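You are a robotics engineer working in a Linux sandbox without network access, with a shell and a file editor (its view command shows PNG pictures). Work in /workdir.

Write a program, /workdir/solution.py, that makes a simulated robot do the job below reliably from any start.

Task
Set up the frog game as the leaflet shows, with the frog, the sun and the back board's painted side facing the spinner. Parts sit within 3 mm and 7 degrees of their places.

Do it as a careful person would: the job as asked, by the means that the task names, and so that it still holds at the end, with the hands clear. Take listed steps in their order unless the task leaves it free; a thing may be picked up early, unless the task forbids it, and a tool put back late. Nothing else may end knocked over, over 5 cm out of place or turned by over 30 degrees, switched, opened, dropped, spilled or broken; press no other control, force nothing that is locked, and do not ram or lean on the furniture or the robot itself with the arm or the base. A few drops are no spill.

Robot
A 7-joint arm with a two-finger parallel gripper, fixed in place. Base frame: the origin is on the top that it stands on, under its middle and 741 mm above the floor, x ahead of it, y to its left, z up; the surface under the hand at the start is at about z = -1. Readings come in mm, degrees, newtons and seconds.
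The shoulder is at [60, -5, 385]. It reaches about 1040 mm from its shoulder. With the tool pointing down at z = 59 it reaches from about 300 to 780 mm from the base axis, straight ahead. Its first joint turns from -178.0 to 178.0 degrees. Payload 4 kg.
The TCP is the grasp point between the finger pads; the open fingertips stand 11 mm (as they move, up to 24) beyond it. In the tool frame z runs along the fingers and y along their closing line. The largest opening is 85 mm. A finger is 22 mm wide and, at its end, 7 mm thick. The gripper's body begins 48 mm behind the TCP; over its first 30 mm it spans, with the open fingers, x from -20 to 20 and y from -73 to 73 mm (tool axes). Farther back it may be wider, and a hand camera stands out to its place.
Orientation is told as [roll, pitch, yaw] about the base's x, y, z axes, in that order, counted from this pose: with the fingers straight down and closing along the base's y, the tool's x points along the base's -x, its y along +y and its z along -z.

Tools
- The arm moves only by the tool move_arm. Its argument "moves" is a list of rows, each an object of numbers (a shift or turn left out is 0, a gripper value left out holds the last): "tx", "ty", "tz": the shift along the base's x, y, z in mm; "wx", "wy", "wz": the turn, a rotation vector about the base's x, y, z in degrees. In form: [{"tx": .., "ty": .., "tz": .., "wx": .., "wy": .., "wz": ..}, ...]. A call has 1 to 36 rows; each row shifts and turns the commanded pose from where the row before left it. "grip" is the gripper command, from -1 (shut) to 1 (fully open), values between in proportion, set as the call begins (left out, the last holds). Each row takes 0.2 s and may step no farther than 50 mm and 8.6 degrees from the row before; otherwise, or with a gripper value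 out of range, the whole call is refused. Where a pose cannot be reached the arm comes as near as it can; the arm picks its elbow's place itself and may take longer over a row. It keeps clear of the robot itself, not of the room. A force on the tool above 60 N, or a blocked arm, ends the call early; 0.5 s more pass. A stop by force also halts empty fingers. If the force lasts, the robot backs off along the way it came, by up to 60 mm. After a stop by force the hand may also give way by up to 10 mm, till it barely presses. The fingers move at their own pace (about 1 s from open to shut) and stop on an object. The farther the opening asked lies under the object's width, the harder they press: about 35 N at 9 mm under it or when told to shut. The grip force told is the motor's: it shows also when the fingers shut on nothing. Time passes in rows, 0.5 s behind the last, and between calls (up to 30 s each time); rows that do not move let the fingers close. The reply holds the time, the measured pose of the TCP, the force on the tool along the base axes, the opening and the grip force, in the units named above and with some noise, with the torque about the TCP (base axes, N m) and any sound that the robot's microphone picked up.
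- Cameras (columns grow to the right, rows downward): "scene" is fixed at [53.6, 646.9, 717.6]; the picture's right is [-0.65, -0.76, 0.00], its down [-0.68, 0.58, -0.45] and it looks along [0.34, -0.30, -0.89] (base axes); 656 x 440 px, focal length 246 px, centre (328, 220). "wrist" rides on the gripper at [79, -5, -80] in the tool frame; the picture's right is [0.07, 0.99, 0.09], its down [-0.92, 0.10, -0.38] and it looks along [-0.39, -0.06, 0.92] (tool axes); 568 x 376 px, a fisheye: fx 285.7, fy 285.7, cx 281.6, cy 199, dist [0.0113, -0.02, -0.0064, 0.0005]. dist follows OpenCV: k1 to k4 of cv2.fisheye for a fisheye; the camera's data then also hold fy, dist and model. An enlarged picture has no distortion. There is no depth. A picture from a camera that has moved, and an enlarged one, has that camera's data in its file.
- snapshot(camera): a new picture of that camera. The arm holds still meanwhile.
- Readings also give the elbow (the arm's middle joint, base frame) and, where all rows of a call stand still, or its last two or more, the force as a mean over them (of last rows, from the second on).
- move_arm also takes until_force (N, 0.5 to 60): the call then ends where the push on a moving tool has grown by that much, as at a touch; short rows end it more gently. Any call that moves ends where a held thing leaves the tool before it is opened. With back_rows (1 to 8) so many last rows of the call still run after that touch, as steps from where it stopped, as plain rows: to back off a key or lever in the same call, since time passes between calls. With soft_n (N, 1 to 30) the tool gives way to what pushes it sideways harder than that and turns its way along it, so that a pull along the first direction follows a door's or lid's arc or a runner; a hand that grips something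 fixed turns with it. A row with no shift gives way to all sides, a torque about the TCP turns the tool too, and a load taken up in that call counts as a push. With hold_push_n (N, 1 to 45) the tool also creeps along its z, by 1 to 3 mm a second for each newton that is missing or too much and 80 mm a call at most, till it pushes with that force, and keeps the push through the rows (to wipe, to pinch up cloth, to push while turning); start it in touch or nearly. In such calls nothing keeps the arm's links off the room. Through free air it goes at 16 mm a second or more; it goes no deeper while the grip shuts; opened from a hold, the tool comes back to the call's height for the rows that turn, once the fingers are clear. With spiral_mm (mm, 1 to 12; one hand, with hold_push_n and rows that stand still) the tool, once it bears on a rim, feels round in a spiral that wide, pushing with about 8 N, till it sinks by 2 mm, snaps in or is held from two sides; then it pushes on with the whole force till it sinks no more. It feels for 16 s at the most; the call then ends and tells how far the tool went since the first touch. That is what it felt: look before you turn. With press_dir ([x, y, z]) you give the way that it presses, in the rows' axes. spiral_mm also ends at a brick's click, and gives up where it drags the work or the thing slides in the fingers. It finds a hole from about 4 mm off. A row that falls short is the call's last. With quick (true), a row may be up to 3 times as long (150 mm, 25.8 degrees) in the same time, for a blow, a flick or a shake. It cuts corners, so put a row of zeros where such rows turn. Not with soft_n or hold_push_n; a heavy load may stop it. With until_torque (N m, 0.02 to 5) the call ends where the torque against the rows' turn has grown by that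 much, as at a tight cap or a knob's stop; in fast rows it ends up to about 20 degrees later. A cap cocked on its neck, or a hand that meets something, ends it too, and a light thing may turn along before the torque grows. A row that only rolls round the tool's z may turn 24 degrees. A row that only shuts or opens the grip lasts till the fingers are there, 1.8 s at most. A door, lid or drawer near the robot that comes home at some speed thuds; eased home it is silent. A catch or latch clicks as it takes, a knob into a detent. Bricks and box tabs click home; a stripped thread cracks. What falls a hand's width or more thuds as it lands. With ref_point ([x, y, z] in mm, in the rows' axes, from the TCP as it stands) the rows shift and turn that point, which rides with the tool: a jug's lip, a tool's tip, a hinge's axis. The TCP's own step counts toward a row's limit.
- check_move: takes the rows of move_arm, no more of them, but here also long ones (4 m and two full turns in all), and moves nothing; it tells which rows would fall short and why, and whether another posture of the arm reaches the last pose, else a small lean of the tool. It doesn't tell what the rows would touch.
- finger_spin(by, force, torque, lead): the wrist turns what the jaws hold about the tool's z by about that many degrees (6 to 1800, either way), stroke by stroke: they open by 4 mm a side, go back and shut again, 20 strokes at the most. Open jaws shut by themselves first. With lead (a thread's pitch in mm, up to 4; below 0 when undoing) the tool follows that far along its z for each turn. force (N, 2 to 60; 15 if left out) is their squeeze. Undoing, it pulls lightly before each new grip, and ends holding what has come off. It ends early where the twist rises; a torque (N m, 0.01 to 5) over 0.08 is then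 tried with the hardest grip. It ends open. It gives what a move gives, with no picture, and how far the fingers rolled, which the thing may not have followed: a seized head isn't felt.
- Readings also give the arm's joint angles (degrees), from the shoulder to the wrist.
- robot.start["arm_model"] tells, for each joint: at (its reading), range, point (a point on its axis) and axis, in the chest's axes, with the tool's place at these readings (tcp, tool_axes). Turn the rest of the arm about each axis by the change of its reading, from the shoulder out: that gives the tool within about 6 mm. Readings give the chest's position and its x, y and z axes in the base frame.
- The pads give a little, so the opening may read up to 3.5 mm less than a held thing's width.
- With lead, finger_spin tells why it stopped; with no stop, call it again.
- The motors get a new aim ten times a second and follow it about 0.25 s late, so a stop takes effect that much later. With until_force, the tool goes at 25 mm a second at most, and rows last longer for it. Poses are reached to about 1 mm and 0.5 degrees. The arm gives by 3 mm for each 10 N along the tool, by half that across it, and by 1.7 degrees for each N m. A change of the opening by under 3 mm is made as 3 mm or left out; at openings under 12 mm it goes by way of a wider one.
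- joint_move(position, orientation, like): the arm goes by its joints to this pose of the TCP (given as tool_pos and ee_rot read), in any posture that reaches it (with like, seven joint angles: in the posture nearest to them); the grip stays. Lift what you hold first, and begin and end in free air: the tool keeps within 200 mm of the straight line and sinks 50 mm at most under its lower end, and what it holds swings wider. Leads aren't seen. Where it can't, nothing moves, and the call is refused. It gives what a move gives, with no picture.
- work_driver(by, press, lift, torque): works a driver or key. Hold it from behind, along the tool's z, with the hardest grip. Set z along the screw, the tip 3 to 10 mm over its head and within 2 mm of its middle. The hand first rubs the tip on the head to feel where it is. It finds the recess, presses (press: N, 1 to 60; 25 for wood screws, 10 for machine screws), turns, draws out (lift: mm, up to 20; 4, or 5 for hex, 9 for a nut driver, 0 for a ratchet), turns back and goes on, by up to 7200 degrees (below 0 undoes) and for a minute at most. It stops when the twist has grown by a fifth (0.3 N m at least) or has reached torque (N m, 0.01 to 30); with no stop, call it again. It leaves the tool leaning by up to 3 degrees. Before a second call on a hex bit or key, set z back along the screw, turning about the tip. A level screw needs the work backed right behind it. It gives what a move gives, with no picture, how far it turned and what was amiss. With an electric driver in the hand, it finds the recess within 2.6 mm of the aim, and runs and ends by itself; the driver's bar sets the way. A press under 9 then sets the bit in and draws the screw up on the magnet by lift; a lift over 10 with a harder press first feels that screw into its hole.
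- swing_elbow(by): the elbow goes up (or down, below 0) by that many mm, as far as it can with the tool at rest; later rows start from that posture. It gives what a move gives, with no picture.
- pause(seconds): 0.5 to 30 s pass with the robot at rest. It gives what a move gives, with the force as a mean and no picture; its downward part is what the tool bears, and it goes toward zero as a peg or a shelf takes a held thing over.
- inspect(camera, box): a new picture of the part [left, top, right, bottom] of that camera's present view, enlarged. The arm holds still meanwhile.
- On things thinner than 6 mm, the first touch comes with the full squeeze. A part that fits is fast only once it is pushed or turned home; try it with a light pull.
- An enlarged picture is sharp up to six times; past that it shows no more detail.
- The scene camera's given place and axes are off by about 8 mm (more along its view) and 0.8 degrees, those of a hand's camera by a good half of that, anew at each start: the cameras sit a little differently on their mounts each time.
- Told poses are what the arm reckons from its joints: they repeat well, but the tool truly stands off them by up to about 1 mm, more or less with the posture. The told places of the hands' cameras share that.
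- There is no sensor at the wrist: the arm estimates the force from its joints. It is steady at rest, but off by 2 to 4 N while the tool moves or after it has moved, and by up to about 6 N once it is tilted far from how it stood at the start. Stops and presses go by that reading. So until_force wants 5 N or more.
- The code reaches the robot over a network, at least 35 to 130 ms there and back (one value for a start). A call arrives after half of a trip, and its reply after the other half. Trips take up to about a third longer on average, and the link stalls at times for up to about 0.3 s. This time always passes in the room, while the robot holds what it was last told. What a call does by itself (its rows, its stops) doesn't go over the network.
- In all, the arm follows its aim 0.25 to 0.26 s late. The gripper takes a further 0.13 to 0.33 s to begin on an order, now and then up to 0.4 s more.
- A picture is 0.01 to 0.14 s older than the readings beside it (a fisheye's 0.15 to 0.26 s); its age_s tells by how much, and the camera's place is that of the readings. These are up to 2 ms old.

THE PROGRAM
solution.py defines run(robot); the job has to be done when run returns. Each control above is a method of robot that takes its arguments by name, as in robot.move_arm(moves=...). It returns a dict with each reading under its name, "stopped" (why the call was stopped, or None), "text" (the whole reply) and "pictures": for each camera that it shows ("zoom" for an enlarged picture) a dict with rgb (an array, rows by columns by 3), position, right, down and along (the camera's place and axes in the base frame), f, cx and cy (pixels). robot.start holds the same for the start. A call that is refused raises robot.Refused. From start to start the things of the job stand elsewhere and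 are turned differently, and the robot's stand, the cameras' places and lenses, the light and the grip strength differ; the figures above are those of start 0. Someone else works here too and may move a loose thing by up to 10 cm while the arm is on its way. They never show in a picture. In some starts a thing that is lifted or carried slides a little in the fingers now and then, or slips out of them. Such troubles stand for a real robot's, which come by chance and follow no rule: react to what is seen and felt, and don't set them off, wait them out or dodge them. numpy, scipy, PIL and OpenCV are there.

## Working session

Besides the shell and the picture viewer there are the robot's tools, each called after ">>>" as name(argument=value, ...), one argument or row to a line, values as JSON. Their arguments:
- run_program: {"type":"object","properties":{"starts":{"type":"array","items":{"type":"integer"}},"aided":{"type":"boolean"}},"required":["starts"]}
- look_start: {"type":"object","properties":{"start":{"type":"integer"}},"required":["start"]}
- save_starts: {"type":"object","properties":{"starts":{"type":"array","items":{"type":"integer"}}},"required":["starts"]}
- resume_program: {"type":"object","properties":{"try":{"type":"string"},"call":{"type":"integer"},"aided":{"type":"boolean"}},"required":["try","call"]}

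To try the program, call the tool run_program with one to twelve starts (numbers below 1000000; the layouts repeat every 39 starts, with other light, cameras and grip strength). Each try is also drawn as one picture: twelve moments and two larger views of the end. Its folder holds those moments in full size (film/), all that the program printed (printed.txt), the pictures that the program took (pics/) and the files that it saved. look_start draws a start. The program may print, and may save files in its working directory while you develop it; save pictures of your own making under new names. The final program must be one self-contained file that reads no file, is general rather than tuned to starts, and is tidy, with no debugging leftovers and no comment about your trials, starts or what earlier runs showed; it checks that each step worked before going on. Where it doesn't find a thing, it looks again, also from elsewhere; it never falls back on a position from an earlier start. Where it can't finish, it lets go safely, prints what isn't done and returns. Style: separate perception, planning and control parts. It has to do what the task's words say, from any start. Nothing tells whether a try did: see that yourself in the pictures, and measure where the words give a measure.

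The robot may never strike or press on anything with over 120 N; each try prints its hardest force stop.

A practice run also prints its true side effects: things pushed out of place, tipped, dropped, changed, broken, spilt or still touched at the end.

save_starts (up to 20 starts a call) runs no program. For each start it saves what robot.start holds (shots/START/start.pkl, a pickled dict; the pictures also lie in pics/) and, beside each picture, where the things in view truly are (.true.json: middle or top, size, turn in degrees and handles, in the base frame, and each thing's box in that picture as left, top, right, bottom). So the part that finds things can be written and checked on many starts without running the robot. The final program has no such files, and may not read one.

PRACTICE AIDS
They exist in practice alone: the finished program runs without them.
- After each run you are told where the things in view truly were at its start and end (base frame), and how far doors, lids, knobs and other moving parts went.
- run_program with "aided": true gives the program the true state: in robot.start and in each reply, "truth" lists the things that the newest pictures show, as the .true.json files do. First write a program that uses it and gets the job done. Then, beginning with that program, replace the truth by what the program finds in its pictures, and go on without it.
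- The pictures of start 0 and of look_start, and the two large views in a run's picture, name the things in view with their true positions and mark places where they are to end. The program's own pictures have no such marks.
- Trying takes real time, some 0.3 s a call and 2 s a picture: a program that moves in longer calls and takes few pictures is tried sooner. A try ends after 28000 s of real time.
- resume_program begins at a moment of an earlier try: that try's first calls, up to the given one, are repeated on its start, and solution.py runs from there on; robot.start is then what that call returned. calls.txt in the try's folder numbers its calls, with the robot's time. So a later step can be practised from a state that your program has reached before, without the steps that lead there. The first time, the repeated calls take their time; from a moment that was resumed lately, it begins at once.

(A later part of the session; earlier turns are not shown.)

>>> run_program(
  starts=[2013,2014,2015,2016,2017,2018,2019,2020,2021,2022,2023,2024],
)

```text
start 2013: the program ran to its end; ended at 470 s after 366 calls; force stops 0; side effects: none; picture: runs/029_start2013/film.png
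truly, at the start (base frame, mm): frog game deck middle [554.0, 110.0, 21.0], turned -127.0 degrees; spinner post middle [794.0, 316.0, 22.0], turned 45.0 degrees; spinner post middle [408.0, -41.0, 22.0], turned 141.0 degrees; spinner middle [313.0, -15.0, 24.0], turned -91.0 degrees; bridge middle [701.0, 404.0, 24.0], turned 135.0 degrees; bridge middle [638.0, 342.0, 24.0], turned -45.0 degrees; brass frog middle [731.0, 261.0, 27.0], turned 135.0 degrees; painted back board middle [329.0, -114.0, 47.0], turned -47.0 degrees; sun face middle [431.0, -88.0, 42.0], turned 43.0 degrees
truly, at the end (base frame, mm): frog game deck middle [554.0, 110.0, 21.0], turned -127.0 degrees; spinner post middle [488.0, 120.0, 61.0], turned 52.0 degrees; spinner post middle [528.0, 171.0, 61.0], turned -128.0 degrees; spinner middle [507.0, 146.0, 76.0], turned -127.0 degrees; bridge middle [462.0, 70.0, 62.0], turned -128.0 degrees; bridge middle [569.0, 209.0, 62.0], turned -128.0 degrees; brass frog middle [568.0, 99.0, 66.0], turned -128.0 degrees; painted back board middle [619.0, 60.0, 85.0], turned -128.0 degrees; sun face middle [620.0, 60.0, 154.0], turned -127.0 degrees; frog board middle [718.0, 324.0, 2.0], turned -135.0 degrees; spinner board middle [372.0, -74.0, 9.0], turned -137.0 degrees
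The frog game is set up.

start 2014: the program ran to its end; ended at 895 s after 566 calls; force stops 0; side effects: none; picture: runs/029_start2014/film.png
truly, at the start (base frame, mm): frog game deck middle [486.0, 17.0, 26.0], turned -141.0 degrees; spinner post middle [763.0, 172.0, 27.0], turned 39.0 degrees; spinner post middle [307.0, -107.0, 27.0], turned 128.0 degrees; spinner middle [236.0, -38.0, 29.0], turned 19.0 degrees; bridge middle [672.0, 276.0, 29.0], turned 129.0 degrees; bridge middle [597.0, 216.0, 29.0], turned -51.0 degrees; brass frog middle [689.0, 119.0, 33.0], turned -52.0 degrees; painted back board middle [215.0, -179.0, 54.0], turned -52.0 degrees; sun face middle [324.0, -168.0, 48.0], turned 43.0 degrees; frog game leaflet middle [637.0, -183.0, 130.0], turned -144.0 degrees; spinner board middle [265.0, -140.0, 12.0], turned -142.0 degrees
truly, at the end (base frame, mm): frog game deck middle [485.0, 16.0, 26.0], turned -141.0 degrees; spinner post middle [418.0, 44.0, 69.0], turned 39.0 degrees; spinner post middle [472.0, 89.0, 69.0], turned -141.0 degrees; spinner middle [444.0, 66.0, 85.0], turned 39.0 degrees; bridge middle [377.0, -1.0, 70.0], turned 39.0 degrees; bridge middle [524.0, 117.0, 70.0], turned -141.0 degrees; brass frog middle [496.0, 1.0, 74.0], turned -141.0 degrees; painted back board middle [540.0, -52.0, 95.0], turned -141.0 degrees; sun face middle [540.0, -53.0, 169.0], turned -141.0 degrees; frog board middle [681.0, 188.0, 5.0], turned -141.0 degrees; spinner board middle [265.0, -140.0, 12.0], turned -142.0 degrees
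frog: it slipped out of the fingers; trying again.
The frog game is set up.

start 2015: the program ran to its end; ended at 470 s after 372 calls; force stops 0; side effects: none; picture: runs/029_start2015/film.png
truly, at the start (base frame, mm): frog game deck middle [464.0, 150.0, 22.0], turned -125.0 degrees; spinner post middle [693.0, 374.0, 23.0], turned -120.0 degrees; spinner post middle [329.0, -6.0, 23.0], turned 147.0 degrees; spinner middle [260.0, 53.0, 25.0], turned -179.0 degrees; bridge middle [582.0, 448.0, 25.0], turned 145.0 degrees; bridge middle [528.0, 373.0, 25.0], turned -36.0 degrees; brass frog middle [638.0, 306.0, 29.0], turned 139.0 degrees; painted back board middle [268.0, -101.0, 49.0], turned -33.0 degrees; sun face middle [362.0, -73.0, 44.0], turned -132.0 degrees; frog board middle [613.0, 368.0, 3.0], turned -126.0 degrees
truly, at the end (base frame, mm): frog game deck middle [464.0, 150.0, 22.0], turned -125.0 degrees; spinner post middle [395.0, 157.0, 63.0], turned -125.0 degrees; spinner post middle [433.0, 214.0, 63.0], turned -125.0 degrees; spinner middle [414.0, 185.0, 79.0], turned -124.0 degrees; bridge middle [370.0, 104.0, 65.0], turned 55.0 degrees; bridge middle [474.0, 255.0, 65.0], turned -125.0 degrees; brass frog middle [480.0, 140.0, 69.0], turned -125.0 degrees; painted back board middle [535.0, 102.0, 89.0], turned -125.0 degrees; sun face middle [534.0, 102.0, 160.0], turned -124.0 degrees; frog board middle [613.0, 368.0, 3.0], turned -126.0 degrees; spinner board middle [301.0, -49.0, 9.0], turned -123.0 degrees
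The frog game is set up.

start 2016: the program ran to its end; ended at 512 s after 388 calls; force stops 0; side effects: none; picture: runs/029_start2016/film.png
truly, at the start (base frame, mm): frog game deck middle [442.0, 155.0, 21.0], turned -122.0 degrees; spinner post middle [651.0, 393.0, 22.0], turned 58.0 degrees; spinner post middle [332.0, -12.0, 22.0], turned 155.0 degrees; spinner middle [287.0, -55.0, 24.0], turned -34.0 degrees; bridge middle [533.0, 460.0, 24.0], turned 148.0 degrees; bridge middle [484.0, 380.0, 24.0], turned -32.0 degrees; brass frog middle [600.0, 321.0, 27.0], turned 148.0 degrees; painted back board middle [274.0, -111.0, 48.0], turned -30.0 degrees; sun face middle [381.0, -64.0, 43.0], turned 75.0 degrees; frog game leaflet middle [661.0, 7.0, 125.0], turned -123.0 degrees; frog board middle [570.0, 382.0, 1.0], turned -122.0 degrees; spinner board middle [306.0, -57.0, 8.0], turned -120.0 degrees
truly, at the end (base frame, mm): frog game deck middle [442.0, 155.0, 21.0], turned -122.0 degrees; spinner post middle [371.0, 159.0, 63.0], turned 58.0 degrees; spinner post middle [407.0, 218.0, 63.0], turned -122.0 degrees; spinner middle [390.0, 188.0, 79.0], turned 58.0 degrees; bridge middle [349.0, 104.0, 64.0], turned 58.0 degrees; bridge middle [447.0, 262.0, 64.0], turned -122.0 degrees; brass frog middle [458.0, 145.0, 68.0], turned -122.0 degrees; painted back board middle [515.0, 110.0, 89.0], turned -122.0 degrees; sun face middle [515.0, 109.0, 161.0], turned -122.0 degrees; spinner board middle [306.0, -57.0, 8.0], turned -120.0 degrees
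truly, parts that move: bread bin lid turns from 0 (shut) to 78 (open) degrees: -0 at the start, -0 to -0 on the way, -0 at the end
The frog game is set up.

start 2017: the program ran to its end; ended at 516 s after 370 calls; force stops 0; side effects: none; picture: runs/029_start2017/film.png
truly, at the start (base frame, mm): frog game deck middle [340.0, 410.0, 19.0], turned -94.0 degrees; spinner post middle [416.0, 726.0, 20.0], turned -177.0 degrees; spinner post middle [317.0, 209.0, 20.0], turned 0.0 degrees; spinner middle [239.0, 215.0, 22.0], turned 111.0 degrees; bridge middle [279.0, 729.0, 22.0], turned 176.0 degrees; bridge middle [273.0, 635.0, 22.0], turned -4.0 degrees; brass frog middle [405.0, 637.0, 26.0], turned 176.0 degrees; painted back board middle [304.0, 94.0, 46.0], turned -7.0 degrees; sun face middle [412.0, 164.0, 41.0], turned 98.0 degrees; spinner board middle [311.0, 157.0, 6.0], turned -97.0 degrees; frog game leaflet middle [612.0, 402.0, 123.0], turned -95.0 degrees
truly, at the end (base frame, mm): frog game deck middle [340.0, 410.0, 19.0], turned -94.0 degrees; spinner post middle [274.0, 380.0, 61.0], turned -94.0 degrees; spinner post middle [279.0, 449.0, 61.0], turned 86.0 degrees; spinner middle [277.0, 414.0, 78.0], turned 86.0 degrees; bridge middle [280.0, 321.0, 62.0], turned -94.0 degrees; bridge middle [294.0, 508.0, 62.0], turned -94.0 degrees; brass frog middle [358.0, 409.0, 66.0], turned -94.0 degrees; painted back board middle [427.0, 404.0, 87.0], turned -94.0 degrees; sun face middle [427.0, 405.0, 160.0], turned -94.0 degrees; spinner board middle [311.0, 157.0, 6.0], turned -97.0 degrees; frog board middle [350.0, 677.0, -1.0], turned -94.0 degrees
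truly, parts that move: bread bin lid turns from 0 (shut) to 78 (open) degrees: -0 at the start, -0 to -0 on the way, -0 at the end
The frog game is set up.

start 2018: the program ran to its end; ended at 462 s after 356 calls; force stops 0; side effects: none; picture: runs/029_start2018/film.png
truly, at the start (base frame, mm): frog game deck middle [453.0, 27.0, 25.0], turned -133.0 degrees; spinner post middle [735.0, 216.0, 26.0], turned 43.0 degrees; spinner post middle [285.0, -81.0, 26.0], turned 130.0 degrees; spinner middle [223.0, -49.0, 27.0], turned 32.0 degrees; bridge middle [642.0, 307.0, 27.0], turned 133.0 degrees; bridge middle [577.0, 245.0, 27.0], turned -47.0 degrees; brass frog middle [670.0, 161.0, 31.0], turned 133.0 degrees; painted back board middle [201.0, -152.0, 51.0], turned -50.0 degrees; sun face middle [311.0, -176.0, 46.0], turned 56.0 degrees; frog game leaflet middle [626.0, -143.0, 130.0], turned -142.0 degrees; frog board middle [658.0, 225.0, 6.0], turned -137.0 degrees
truly, at the end (base frame, mm): frog game deck middle [453.0, 27.0, 25.0], turned -133.0 degrees; spinner post middle [387.0, 45.0, 65.0], turned 47.0 degrees; spinner post middle [432.0, 93.0, 65.0], turned -133.0 degrees; spinner middle [410.0, 68.0, 81.0], turned 47.0 degrees; bridge middle [356.0, -4.0, 66.0], turned 47.0 degrees; bridge middle [477.0, 128.0, 66.0], turned -133.0 degrees; brass frog middle [467.0, 15.0, 70.0], turned -133.0 degrees; painted back board middle [514.0, -29.0, 90.0], turned -133.0 degrees; sun face middle [515.0, -29.0, 160.0], turned -133.0 degrees; spinner board middle [247.0, -113.0, 12.0], turned -140.0 degrees; frog board middle [658.0, 225.0, 6.0], turned -137.0 degrees
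The frog game is set up.

start 2019: the program ran to its end; ended at 475 s after 368 calls; force stops 0; side effects: none; picture: runs/029_start2019/film.png
truly, at the start (base frame, mm): frog game deck middle [480.0, -75.0, 20.0], turned -142.0 degrees; spinner post middle [780.0, 62.0, 21.0], turned 122.0 degrees; spinner post middle [286.0, -161.0, 21.0], turned 131.0 degrees; spinner middle [174.0, -122.0, 22.0], turned -21.0 degrees; bridge middle [705.0, 169.0, 22.0], turned 123.0 degrees; bridge middle [628.0, 120.0, 22.0], turned -57.0 degrees; brass frog middle [705.0, 19.0, 26.0], turned 123.0 degrees; painted back board middle [202.0, -234.0, 46.0], turned -49.0 degrees; sun face middle [318.0, -211.0, 40.0], turned 44.0 degrees
truly, at the end (base frame, mm): frog game deck middle [480.0, -75.0, 20.0], turned -142.0 degrees; spinner post middle [416.0, -47.0, 60.0], turned 38.0 degrees; spinner post middle [470.0, -6.0, 60.0], turned -142.0 degrees; spinner middle [444.0, -26.0, 76.0], turned 38.0 degrees; bridge middle [379.0, -90.0, 61.0], turned 38.0 degrees; bridge middle [521.0, 20.0, 61.0], turned -142.0 degrees; brass frog middle [491.0, -90.0, 65.0], turned -143.0 degrees; painted back board middle [531.0, -142.0, 85.0], turned -142.0 degrees; sun face middle [531.0, -141.0, 156.0], turned -142.0 degrees; frog board middle [705.0, 85.0, 0.0], turned -147.0 degrees; spinner board middle [248.0, -194.0, 6.0], turned -139.0 degrees
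The frog game is set up.

start 2020: the program ran to its end; ended at 554 s after 399 calls; force stops 0; side effects: none; picture: runs/029_start2020/film.png
truly, at the start (base frame, mm): frog game deck middle [484.0, 65.0, 22.0], turned -129.0 degrees; spinner post middle [672.0, 330.0, 23.0], turned -117.0 degrees; spinner post middle [339.0, -86.0, 23.0], turned 55.0 degrees; spinner middle [305.0, -131.0, 25.0], turned -49.0 degrees; bridge middle [568.0, 393.0, 25.0], turned 146.0 degrees; bridge middle [521.0, 323.0, 25.0], turned -34.0 degrees; brass frog middle [624.0, 266.0, 28.0], turned 146.0 degrees; painted back board middle [283.0, -173.0, 47.0], turned -33.0 degrees; sun face middle [384.0, -164.0, 42.0], turned 51.0 degrees; frog board middle [599.0, 322.0, 4.0], turned -124.0 degrees; frog game leaflet middle [693.0, -35.0, 129.0], turned -126.0 degrees
truly, at the end (base frame, mm): frog game deck middle [484.0, 65.0, 22.0], turned -129.0 degrees; spinner post middle [421.0, 77.0, 60.0], turned -129.0 degrees; spinner post middle [461.0, 124.0, 60.0], turned 51.0 degrees; spinner middle [441.0, 101.0, 75.0], turned 51.0 degrees; bridge middle [395.0, 29.0, 61.0], turned 51.0 degrees; bridge middle [501.0, 159.0, 61.0], turned -129.0 degrees; brass frog middle [497.0, 54.0, 65.0], turned -130.0 degrees; painted back board middle [545.0, 15.0, 83.0], turned -129.0 degrees; sun face middle [545.0, 16.0, 149.0], turned -129.0 degrees; frog board middle [599.0, 322.0, 4.0], turned -124.0 degrees; frog game leaflet middle [693.0, -35.0, 129.0], turned -126.0 degrees; spinner board middle [314.0, -126.0, 10.0], turned -123.0 degrees
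The frog game is set up.

start 2021: the program ran to its end; ended at 500 s after 374 calls; force stops 0; side effects: none; picture: runs/029_start2021/film.png
truly, at the start (base frame, mm): frog game deck middle [493.0, 63.0, 19.0], turned -126.0 degrees; spinner post middle [730.0, 281.0, 20.0], turned 49.0 degrees; spinner post middle [353.0, -93.0, 20.0], turned 41.0 degrees; spinner middle [274.0, -95.0, 22.0], turned 150.0 degrees; bridge middle [625.0, 366.0, 22.0], turned 139.0 degrees; bridge middle [563.0, 295.0, 22.0], turned -41.0 degrees; brass frog middle [668.0, 218.0, 25.0], turned 139.0 degrees; painted back board middle [278.0, -179.0, 46.0], turned -41.0 degrees; sun face middle [415.0, -166.0, 41.0], turned 47.0 degrees; frog board middle [649.0, 283.0, -1.0], turned -131.0 degrees
truly, at the end (base frame, mm): frog game deck middle [493.0, 63.0, 19.0], turned -126.0 degrees; spinner post middle [422.0, 73.0, 61.0], turned 54.0 degrees; spinner post middle [462.0, 128.0, 61.0], turned 54.0 degrees; spinner middle [441.0, 101.0, 77.0], turned -126.0 degrees; bridge middle [396.0, 18.0, 62.0], turned 54.0 degrees; bridge middle [505.0, 169.0, 62.0], turned -126.0 degrees; brass frog middle [508.0, 52.0, 66.0], turned -126.0 degrees; painted back board middle [563.0, 13.0, 87.0], turned -126.0 degrees; sun face middle [564.0, 12.0, 159.0], turned -126.0 degrees; frog board middle [649.0, 283.0, -1.0], turned -131.0 degrees
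The frog game is set up.

start 2022: the program ran to its end; ended at 510 s after 390 calls; force stops 0; side effects: none; picture: runs/029_start2022/film.png
truly, at the start (base frame, mm): frog game deck middle [478.0, 140.0, 21.0], turned -114.0 degrees; spinner post middle [686.0, 388.0, 22.0], turned 139.0 degrees; spinner post middle [336.0, -16.0, 22.0], turned 152.0 degrees; spinner middle [307.0, -68.0, 23.0], turned -25.0 degrees; bridge middle [574.0, 459.0, 23.0], turned 145.0 degrees; bridge middle [522.0, 384.0, 23.0], turned -35.0 degrees; brass frog middle [632.0, 320.0, 27.0], turned 145.0 degrees; painted back board middle [284.0, -115.0, 47.0], turned -28.0 degrees; sun face middle [375.0, -58.0, 42.0], turned 61.0 degrees; frog game leaflet middle [682.0, 10.0, 125.0], turned -119.0 degrees; spinner board middle [312.0, -61.0, 8.0], turned -118.0 degrees
truly, at the end (base frame, mm): frog game deck middle [478.0, 140.0, 21.0], turned -114.0 degrees; spinner post middle [409.0, 135.0, 61.0], turned 66.0 degrees; spinner post middle [437.0, 196.0, 61.0], turned -114.0 degrees; spinner middle [423.0, 166.0, 77.0], turned 66.0 degrees; bridge middle [395.0, 79.0, 63.0], turned 66.0 degrees; bridge middle [469.0, 244.0, 63.0], turned -114.0 degrees; brass frog middle [495.0, 133.0, 67.0], turned -114.0 degrees; painted back board middle [556.0, 106.0, 87.0], turned -114.0 degrees; sun face middle [557.0, 106.0, 158.0], turned -114.0 degrees; frog board middle [606.0, 381.0, 1.0], turned -125.0 degrees; spinner board middle [312.0, -61.0, 8.0], turned -118.0 degrees
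The frog game is set up.

start 2023: the program ran to its end; ended at 464 s after 365 calls; force stops 0; side effects: none; picture: runs/029_start2023/film.png
truly, at the start (base frame, mm): frog game deck middle [537.0, 74.0, 23.0], turned -134.0 degrees; spinner post middle [810.0, 256.0, 24.0], turned -48.0 degrees; spinner post middle [388.0, -36.0, 24.0], turned -56.0 degrees; spinner middle [342.0, 35.0, 25.0], turned 123.0 degrees; bridge middle [718.0, 338.0, 25.0], turned 136.0 degrees; bridge middle [659.0, 276.0, 25.0], turned 136.0 degrees; brass frog middle [750.0, 201.0, 29.0], turned 136.0 degrees; painted back board middle [313.0, -108.0, 48.0], turned -46.0 degrees; sun face middle [397.0, -101.0, 43.0], turned 41.0 degrees
truly, at the end (base frame, mm): frog game deck middle [537.0, 74.0, 23.0], turned -134.0 degrees; spinner post middle [475.0, 92.0, 61.0], turned -134.0 degrees; spinner post middle [519.0, 137.0, 61.0], turned 46.0 degrees; spinner middle [497.0, 114.0, 76.0], turned 46.0 degrees; bridge middle [445.0, 47.0, 62.0], turned 46.0 degrees; bridge middle [563.0, 168.0, 62.0], turned 46.0 degrees; brass frog middle [550.0, 63.0, 66.0], turned -134.0 degrees; painted back board middle [594.0, 20.0, 84.0], turned -134.0 degrees; sun face middle [594.0, 20.0, 150.0], turned -134.0 degrees; spinner board middle [354.0, -69.0, 11.0], turned -136.0 degrees; frog board middle [736.0, 261.0, 5.0], turned -134.0 degrees
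truly, parts that move: bread bin lid turns from 0 (shut) to 78 (open) degrees: -0 at the start, -0 to -0 on the way, -0 at the end
The frog game is set up.

start 2024: the program ran to its end; ended at 494 s after 385 calls; force stops 0; side effects: none; picture: runs/029_start2024/film.png
truly, at the start (base frame, mm): frog game deck middle [508.0, 8.0, 19.0], turned -141.0 degrees; spinner post middle [770.0, 165.0, 20.0], turned 38.0 degrees; spinner post middle [323.0, -83.0, 20.0], turned -150.0 degrees; spinner middle [242.0, -64.0, 21.0], turned 27.0 degrees; bridge middle [687.0, 263.0, 21.0], turned 128.0 degrees; bridge middle [616.0, 209.0, 21.0], turned -52.0 degrees; brass frog middle [700.0, 117.0, 25.0], turned 128.0 degrees; painted back board middle [243.0, -158.0, 45.0], turned -47.0 degrees; sun face middle [354.0, -132.0, 40.0], turned 44.0 degrees
truly, at the end (base frame, mm): frog game deck middle [508.0, 8.0, 19.0], turned -141.0 degrees; spinner post middle [446.0, 34.0, 59.0], turned 39.0 degrees; spinner post middle [497.0, 75.0, 59.0], turned -141.0 degrees; spinner middle [471.0, 55.0, 74.0], turned 39.0 degrees; bridge middle [407.0, -8.0, 60.0], turned 38.0 degrees; bridge middle [546.0, 103.0, 60.0], turned -141.0 degrees; brass frog middle [520.0, -5.0, 64.0], turned -141.0 degrees; painted back board middle [559.0, -56.0, 84.0], turned -141.0 degrees; sun face middle [560.0, -56.0, 153.0], turned -141.0 degrees; frog game leaflet middle [654.0, -182.0, 124.0], turned -141.0 degrees; spinner board middle [287.0, -117.0, 6.0], turned -137.0 degrees; frog board middle [694.0, 181.0, 0.0], turned -142.0 degrees
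The frog game is set up.
```

```bash
cd /workdir && sed -n 140,345p solution.py
```

```text
def ring(count):
    angles = np.arange(count) * 2 * np.pi / count
    return np.c_[np.cos(angles), np.sin(angles)]


def column(section, levels, x=0.0):
    """A section of (x, y) pairs, stacked at levels of (height, x factor, y factor)."""
    return np.array([(x + a * u, b * v, z) for z, a, b in levels for u, v in section], float)


def ellipsoid(centre, radii, pitch=0.0):
    levels = [(np.sin(a), np.cos(a), np.cos(a)) for a in np.radians(np.arange(-81, 82, 18))]
    return apply(shift(*centre) @ turn(x=pitch), column(ring(20), levels) * radii)


SQUARE = [(1, 1), (-1, 1), (-1, -1), (1, -1)]
PEG = 13.0


def peg(section, half_x, half_y, x=0.0):
    return column(section, [(0, half_x, half_y), (3 - PEG, half_x, half_y),
                            (-PEG, half_x - 1.7, half_y - 1.7)], x)


class Shape:
    """A union of convex pieces. The first ones wear the thing's paint; the trim does not."""

    def __init__(self, painted, trim=(), pegs=(), scale=1.0):
        self.pieces = [np.asarray(p, float) * scale for p in (*painted, *trim, *pegs)]
        self.scale = scale
        self.painted = len(painted)
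        self.unsunk = len(painted) + len(trim)
        self.corners = np.vstack(self.pieces)
        self.starts = np.cumsum([0] + [len(p) for p in self.pieces])
        self.bounds = np.array([(p.min(axis=0), p.max(axis=0)) for p in self.pieces])
        body = self.bounds[:self.painted]
        self.middle = (body.min(axis=(0, 1)) + body.max(axis=(0, 1))) / 2
        self.radius = np.linalg.norm(self.corners - self.middle, axis=1).max()

    def planes(self):
        return [np.unique(ConvexHull(p).equations.round(4), axis=0) for p in self.pieces]

    def skin(self):
        """Points a few mm apart all over the surface."""
        points = []
        for piece in self.pieces:
            spacing = 2.5 if np.ptp(piece, axis=0).min() < 32 else 7.0
            cloud = []
            for a, b, c in piece[ConvexHull(piece).simplices]:
                count = int(max(np.linalg.norm([b - a, c - a, c - b], axis=1)) / spacing) + 1
                i, j = np.triu_indices(count + 1)
                cloud.append(a + np.outer(i, b - a) / count + np.outer(j - i, c - a) / count)
            cloud = np.vstack(cloud)
            points.append(cloud[np.unique(np.round(cloud / spacing), axis=0, return_index=True)[1]])
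        return np.vstack(points)

    def resting(self, up):
        """The pose in which the shape touches a level top at the origin, with a direction of its own up."""
        pose = swing(up, UP) @ shift(*-self.middle)
        return raised(pose, -apply(pose, self.corners)[:, 2].min())

    def distance(self, other, pose, enough):
        """About how far another shape at a pose is from this one (below 0: inside), up to enough."""
        corners = apply(pose, other.corners)
        apart = np.maximum(self.bounds[:, 0] - corners.max(axis=0),
                           corners.min(axis=0) - self.bounds[:, 1]).max(axis=1)
        near = np.flatnonzero(apart < enough)
        points = apply(pose, other.skin) if len(near) else None
        for index in near:
            (low, high), planes = self.bounds[index], self.planes[index]
            close = points[np.all((points > low - enough) & (points < high + enough), axis=1)]
            if len(close):
                enough = min(enough, (close @ planes[:, :3].T + planes[:, 3]).max(axis=1).min())
        return enough

    def hides(self, eye, points, margin):
        """Which points are out of the eye's sight behind the shape, grown by a margin."""
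        hidden = np.zeros(len(points), bool)
        for planes in self.planes[:self.unsunk]:
            start = planes[:, :3] @ eye + planes[:, 3] - margin
            slope = (points - eye) @ planes[:, :3].T
            cross = -start / np.where(np.abs(slope) < 1e-9, 1e-9, slope)
            enter = np.where(slope < 0, cross, 0.0).max(axis=1)
            leave = np.where(slope < 0, 1.0, cross).min(axis=1)
            hidden |= (enter > 0) & (enter < np.minimum(leave, 1.0))
        return hidden


@dataclass(eq=False)
class Thing:
    """A shape at its place in the base frame. A bulky one is a large, plain block."""
    shape: Shape
    pose: np.ndarray = None
    bulky: bool = False

    @property
    def middle(self):
        return apply(self.pose, self.shape.middle)

    @property
    def corners(self):
        return apply(self.pose, self.shape.corners)

    def hides(self, eye, points, margin=0.0):
        """Which points are out of the eye's sight behind this thing; what stands on it is not."""
        hidden = np.zeros(len(points), bool)
        beside = np.cross(unit(points - eye), self.middle - eye)
        near = np.linalg.norm(beside, axis=1) < self.shape.radius + margin
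        if near.any():
            local = inverse(self.pose)
            hidden[near] = self.shape.hides(apply(local, eye), apply(local, points[near]),
                                            -1.5 if self.bulky else margin)
        return hidden


def frog_shape(scale):
    painted = [column(ring(28), [(0, 26, 32.5), (4.5, 26, 32.5)]),
               ellipsoid((0, 6.7, 20.3), (18.2, 24.9, 13.2), -27),
               ellipsoid((0, -16.2, 22), (19.1, 17, 3.2), 10),
               ellipsoid((0, -11, 38.2), (19, 17.8, 3.5), -32)]
    for side in both(1):
        painted += [ellipsoid((side * 18.6, 11.2, 13.3), (6.8, 14.8, 9.1), -16),
                    ellipsoid((side * 10.9, -8.3, 43.7), (5.7, 5.7, 5.7)),
                    ellipsoid((side * 14, -16, 13), (3.6, 3.6, 10))]
    mouth = ellipsoid((0, -10, 30), (15, 13, 7))
    return Shape(painted, [mouth], [peg(ring(12), 4, 4, x) for x in both(14)], scale)


def post_shape(scale):
    painted = [box(both(7), both(8), (0, 26), 0.5)]
    for side in both(1):
        painted.append(np.vstack([box(both(7), (side * 2.9, side * 8), (25, 34.4), 0.5),
                                  box(both(7), (side * 5.3, side * 8), (34, 38.1), 0.5)]))
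    return Shape(painted, [], [peg(SQUARE, 5, 5)], scale)


def spinner_shape(scale):
    blades = [apply(turn(x=a), box(both(23.5), both(18), both(1.5), 0.4)) for a in both(45)]
    axle = apply(turn(y=90), column(ring(12), [(z, 2.3, 2.3) for z in both(43.8)]))
    return Shape(blades, [axle], [], scale)


def bridge_shape(scale):
    def section(inner):
        return box((inner, 28.5), both(8), both(0.5), 0.5) * [1, 1, 0]

    inners = [19.6, 20, 21.3, 23.1, 23.7, 23.1, 21.3, 20, 19.6]
    arch = [apply(shift(z=11.8) @ turn(y=-22.5 * i), section(r)) for i, r in enumerate(inners)]
    joints = [section(19.6), *arch, section(19.6) * [-1, 1, 1]]
    painted = [np.unique(np.vstack(pair), axis=0) for pair in zip(joints, joints[1:])]
    return Shape(painted, [], [peg(ring(12), 3.6, 3.6, x) for x in both(24)], scale)


def tenon():
    return peg(SQUARE, 7.8, 2.7) * [1, 1, -1]


def back_board_shape(scale):
    half = np.array([(110, 0), (110, 50), (76, 66), (30, 75.4)], float)
    inset = half - [(1, -1), (1, 0.6), (0.3, 1), (0.1, 1)]
    panel = np.vstack([prism(np.vstack([h, h * [-1, 1]]), t) for h, t in ((half, 11.7), (inset, 13.7))])
    return Shape([panel], [tenon() + [0, 0, 75.3]], [peg(SQUARE, 15, 4, x) for x in both(70)], scale)


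def sun_shape(scale):
    centre = shift(z=39.5)
    ray = prism([(-5, 19), (5, 19), (0.4, 25.8), (-0.4, 25.8), (0, 0)], 8)
    painted = [box(both(14), both(7), (0, 15.8), 0.5), apply(centre, prism(ring(24) * 20, 8))]
    painted += [apply(centre @ turn(y=30 * i), ray) for i in range(12)]
    return Shape(painted, [], [], scale)


DECK_HALF = (130.0, 100.0)
DECK_HEIGHT = 55.0
TRAY_HEIGHT = 16.0
# The deck's holes, each mirrored in x: (x, y, radius) and (x, y, half length, half width).
ROUND_HOLES = [(103, 30, 15), (56, 18, 15), (89, -50, 15), (0, -60, 15),
               (14, 18, 4.7), (65, -50, 4.3), (113, -50, 4.3)]
SQUARE_HOLES = [(70, 83, 15.7, 4.7), (33, -60, 5.7, 5.7)]


def deck_shape(scale):
    """The deck's origin is the middle of its top."""
    return Shape([box(both(DECK_HALF[0]), both(DECK_HALF[1]), (-DECK_HEIGHT, 0))], scale=scale)


def deck_rims():
    """Points on the rims of the deck's holes, and the way from each into its hole."""
    points, inward = [], []
    for x, y, radius in ROUND_HOLES:
        spokes = ring(24 if radius > 10 else 12)
        for mirrored in {x, -x}:
            points.append(spokes * radius + [mirrored, y])
            inward.append(-spokes)
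    for (x, y, *half), side, spoke in itertools.product(SQUARE_HOLES, both(1), ring(4)):
        along = np.outer(np.linspace(-0.6, 0.6, 4), spoke[::-1])
        points.append((spoke + along) * half + [side * x, y])
        inward.append(np.tile(-spoke, (4, 1)))
    return tuple(np.pad(np.vstack(rows), ((0, 0), (0, 1))) for rows in (points, inward))


def rectangle(half_x, half_y):
```

View /workdir/runs/029_start2014/film.png

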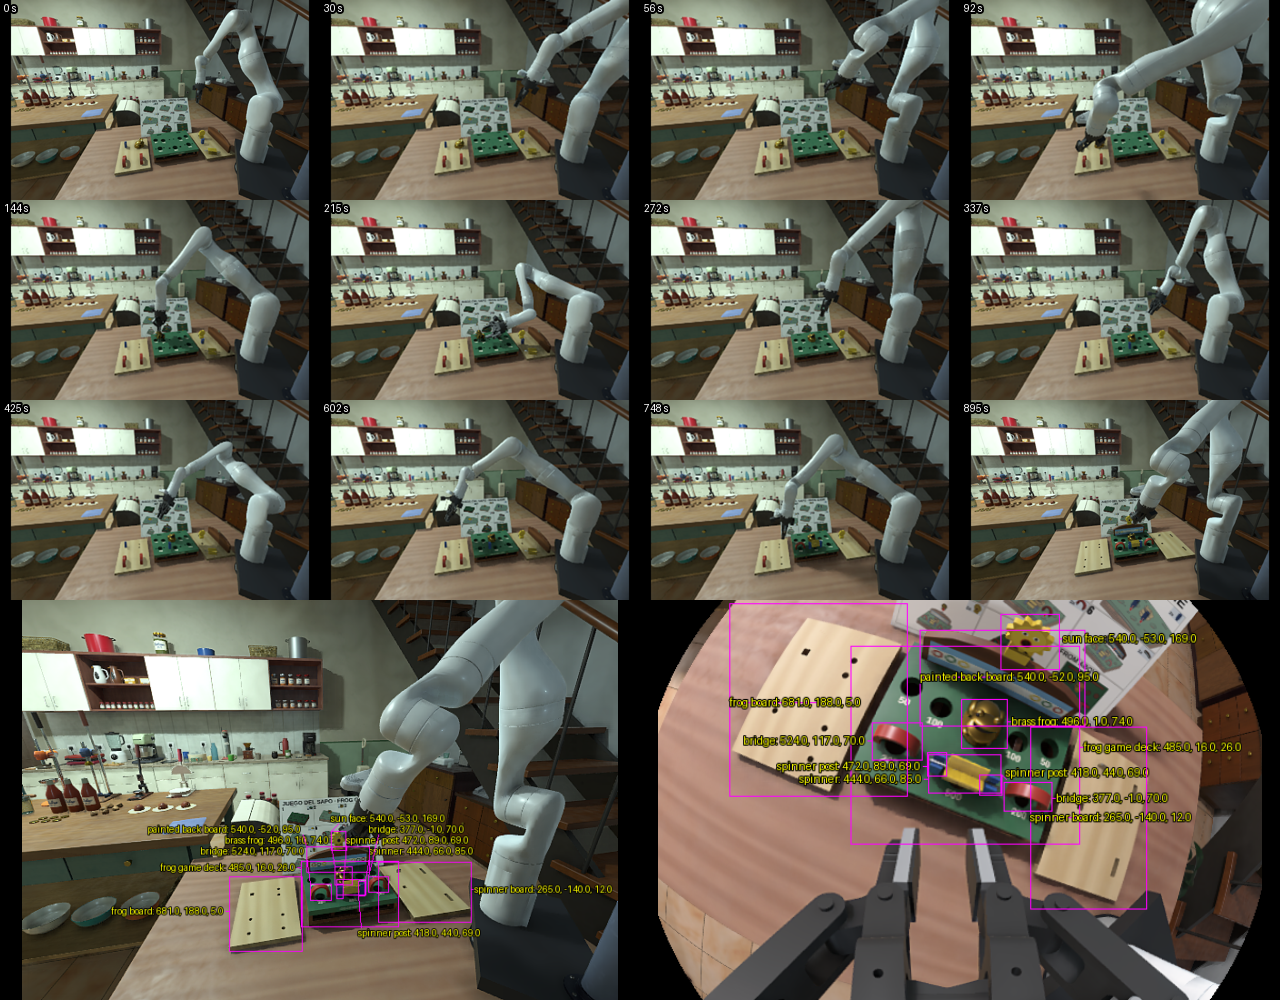

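```bash
cd /workdir && cat > dev/end029.py <<'EOF'
import numpy as np
# deck, post, post, spinner, bridge, bridge, frog, back board, sun  (x, y, z, turn)
E={
2013:[(554,110,21,-127),(488,120,61,52),(528,171,61,-128),(507,146,76,-127),(462,70,62,-128),(569,209,62,-128),(568,99,66,-128),(619,60,85,-128),(620,60,154,-127)],
2014:[(485,16,26,-141),(418,44,69,39),(472,89,69,-141),(444,66,85,39),(377,-1,70,39),(524,117,70,-141),(496,1,74,-141),(540,-52,95,-141),(540,-53,169,-141)],
2015:[(464,150,22,-125),(395,157,63,-125),(433,214,63,-125),(414,185,79,-124),(370,104,65,55),(474,255,65,-125),(480,140,69,-125),(535,102,89,-125),(534,102,160,-124)],
2016:[(442,155,21,-122),(371,159,63,58),(407,218,63,-122),(390,188,79,58),(349,104,64,58),(447,262,64,-122),(458,145,68,-122),(515,110,89,-122),(515,109,161,-122)],
2017:[(340,410,19,-94),(274,380,61,-94),(279,449,61,86),(277,414,78,86),(280,321,62,-94),(294,508,62,-94),(358,409,66,-94),(427,404,87,-94),(427,405,160,-94)],
2018:[(453,27,25,-133),(387,45,65,47),(432,93,65,-133),(410,68,81,47),(356,-4,66,47),(477,128,66,-133),(467,15,70,-133),(514,-29,90,-133),(515,-29,160,-133)],
2019:[(480,-75,20,-142),(416,-47,60,38),(470,-6,60,-142),(444,-26,76,38),(379,-90,61,38),(521,20,61,-142),(491,-90,65,-143),(531,-142,85,-142),(531,-141,156,-142)],
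2020:[(484,65,22,-129),(421,77,60,-129),(461,124,60,51),(441,101,75,51),(395,29,61,51),(501,159,61,-129),(497,54,65,-130),(545,15,83,-129),(545,16,149,-129)],
2021:[(493,63,19,-126),(422,73,61,54),(462,128,61,54),(441,101,77,-126),(396,18,62,54),(505,169,62,-126),(508,52,66,-126),(563,13,87,-126),(564,12,159,-126)],
2022:[(478,140,21,-114),(409,135,61,66),(437,196,61,-114),(423,166,77,66),(395,79,63,66),(469,244,63,-114),(495,133,67,-114),(556,106,87,-114),(557,106,158,-114)],
2023:[(537,74,23,-134),(475,92,61,-134),(519,137,61,46),(497,114,76,46),(445,47,62,46),(563,168,62,46),(550,63,66,-134),(594,20,84,-134),(594,20,150,-134)],
2024:[(508,8,19,-141),(446,34,59,39),(497,75,59,-141),(471,55,74,39),(407,-8,60,38),(546,103,60,-141),(520,-5,64,-141),(559,-56,84,-141),(560,-56,153,-141)]}
names='post post spinner bridge bridge frog board sun'.split()
top=27.5
nom=np.array([(33,-60,top+12.5),(33,-60,top+12.5),(0,-60,top+28.3),(89,-50,top+13.7),(89,-50,top+13.7),(0,18,top+18.2),(0,83,top+37.7),(0,83,top+75.4+32.6)])
for s,r in E.items():
    r=np.array(r,float); a=np.radians(r[0,3]); R=np.array([[np.cos(a),np.sin(a),0],[-np.sin(a),np.cos(a),0],[0,0,1]])
    p=(r[1:,:3]-r[0,:3])@R.T; n=nom.copy(); n[:,0]*=np.sign(p[:,0]); k=(p[:,:2]*n[:,:2]).sum()/(n[:,:2]**2).sum()
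    d=np.linalg.norm(p-k*n,axis=1); t=r[1:,3]-r[0,3]; t[:5]=(t[:5]+90)%180-90; t[5:]=(t[5:]+180)%360-180
    print(s,f'scale {k:.3f} worst {d.max():.1f} mm ({names[d.argmax()]}), worst turn {abs(t).max():.0f} deg')
EOF
python3 dev/end029.py; md5sum solution.py runs/029_start2024/solution.py; grep -nE "open\(|np\.load|pickle|imwrite|truth" solution.py; cat runs/028_*/printed.txt runs/029_*/printed.txt | sort | uniq -c
```

```text
2013 scale 0.983 worst 1.8 mm (post), worst turn 1 deg
2014 scale 1.065 worst 1.5 mm (sun), worst turn 0 deg
2015 scale 1.027 worst 1.5 mm (sun), worst turn 1 deg
2016 scale 1.041 worst 1.1 mm (sun), worst turn 0 deg
2017 scale 1.054 worst 2.1 mm (sun), worst turn 0 deg
2018 scale 1.004 worst 1.7 mm (sun), worst turn 0 deg
2019 scale 1.011 worst 1.8 mm (spinner), worst turn 1 deg
2020 scale 0.939 worst 1.5 mm (post), worst turn 1 deg
2021 scale 1.048 worst 2.1 mm (sun), worst turn 0 deg
2022 scale 1.019 worst 2.1 mm (sun), worst turn 0 deg
2023 scale 0.947 worst 1.6 mm (bridge), worst turn 0 deg
2024 scale 0.995 worst 1.4 mm (bridge), worst turn 1 deg
529c078e3ba611b0d47288ad88d8d569  solution.py
529c078e3ba611b0d47288ad88d8d569  runs/029_start2024/solution.py
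1714:    def open(self, gap):
1772:        arm.open(OPEN)
1965:        arm.open(plan.opening)
1980:            arm.open(plan.opening)
2056:        arm.open(opening if cost < np.inf else arm.gap + 7)
     24 The frog game is set up.
      1 frog: it slipped out of the fingers; trying again.
      2 spinner: it has moved; trying again.
      1 spinner: it slipped out of the fingers; trying again.
```

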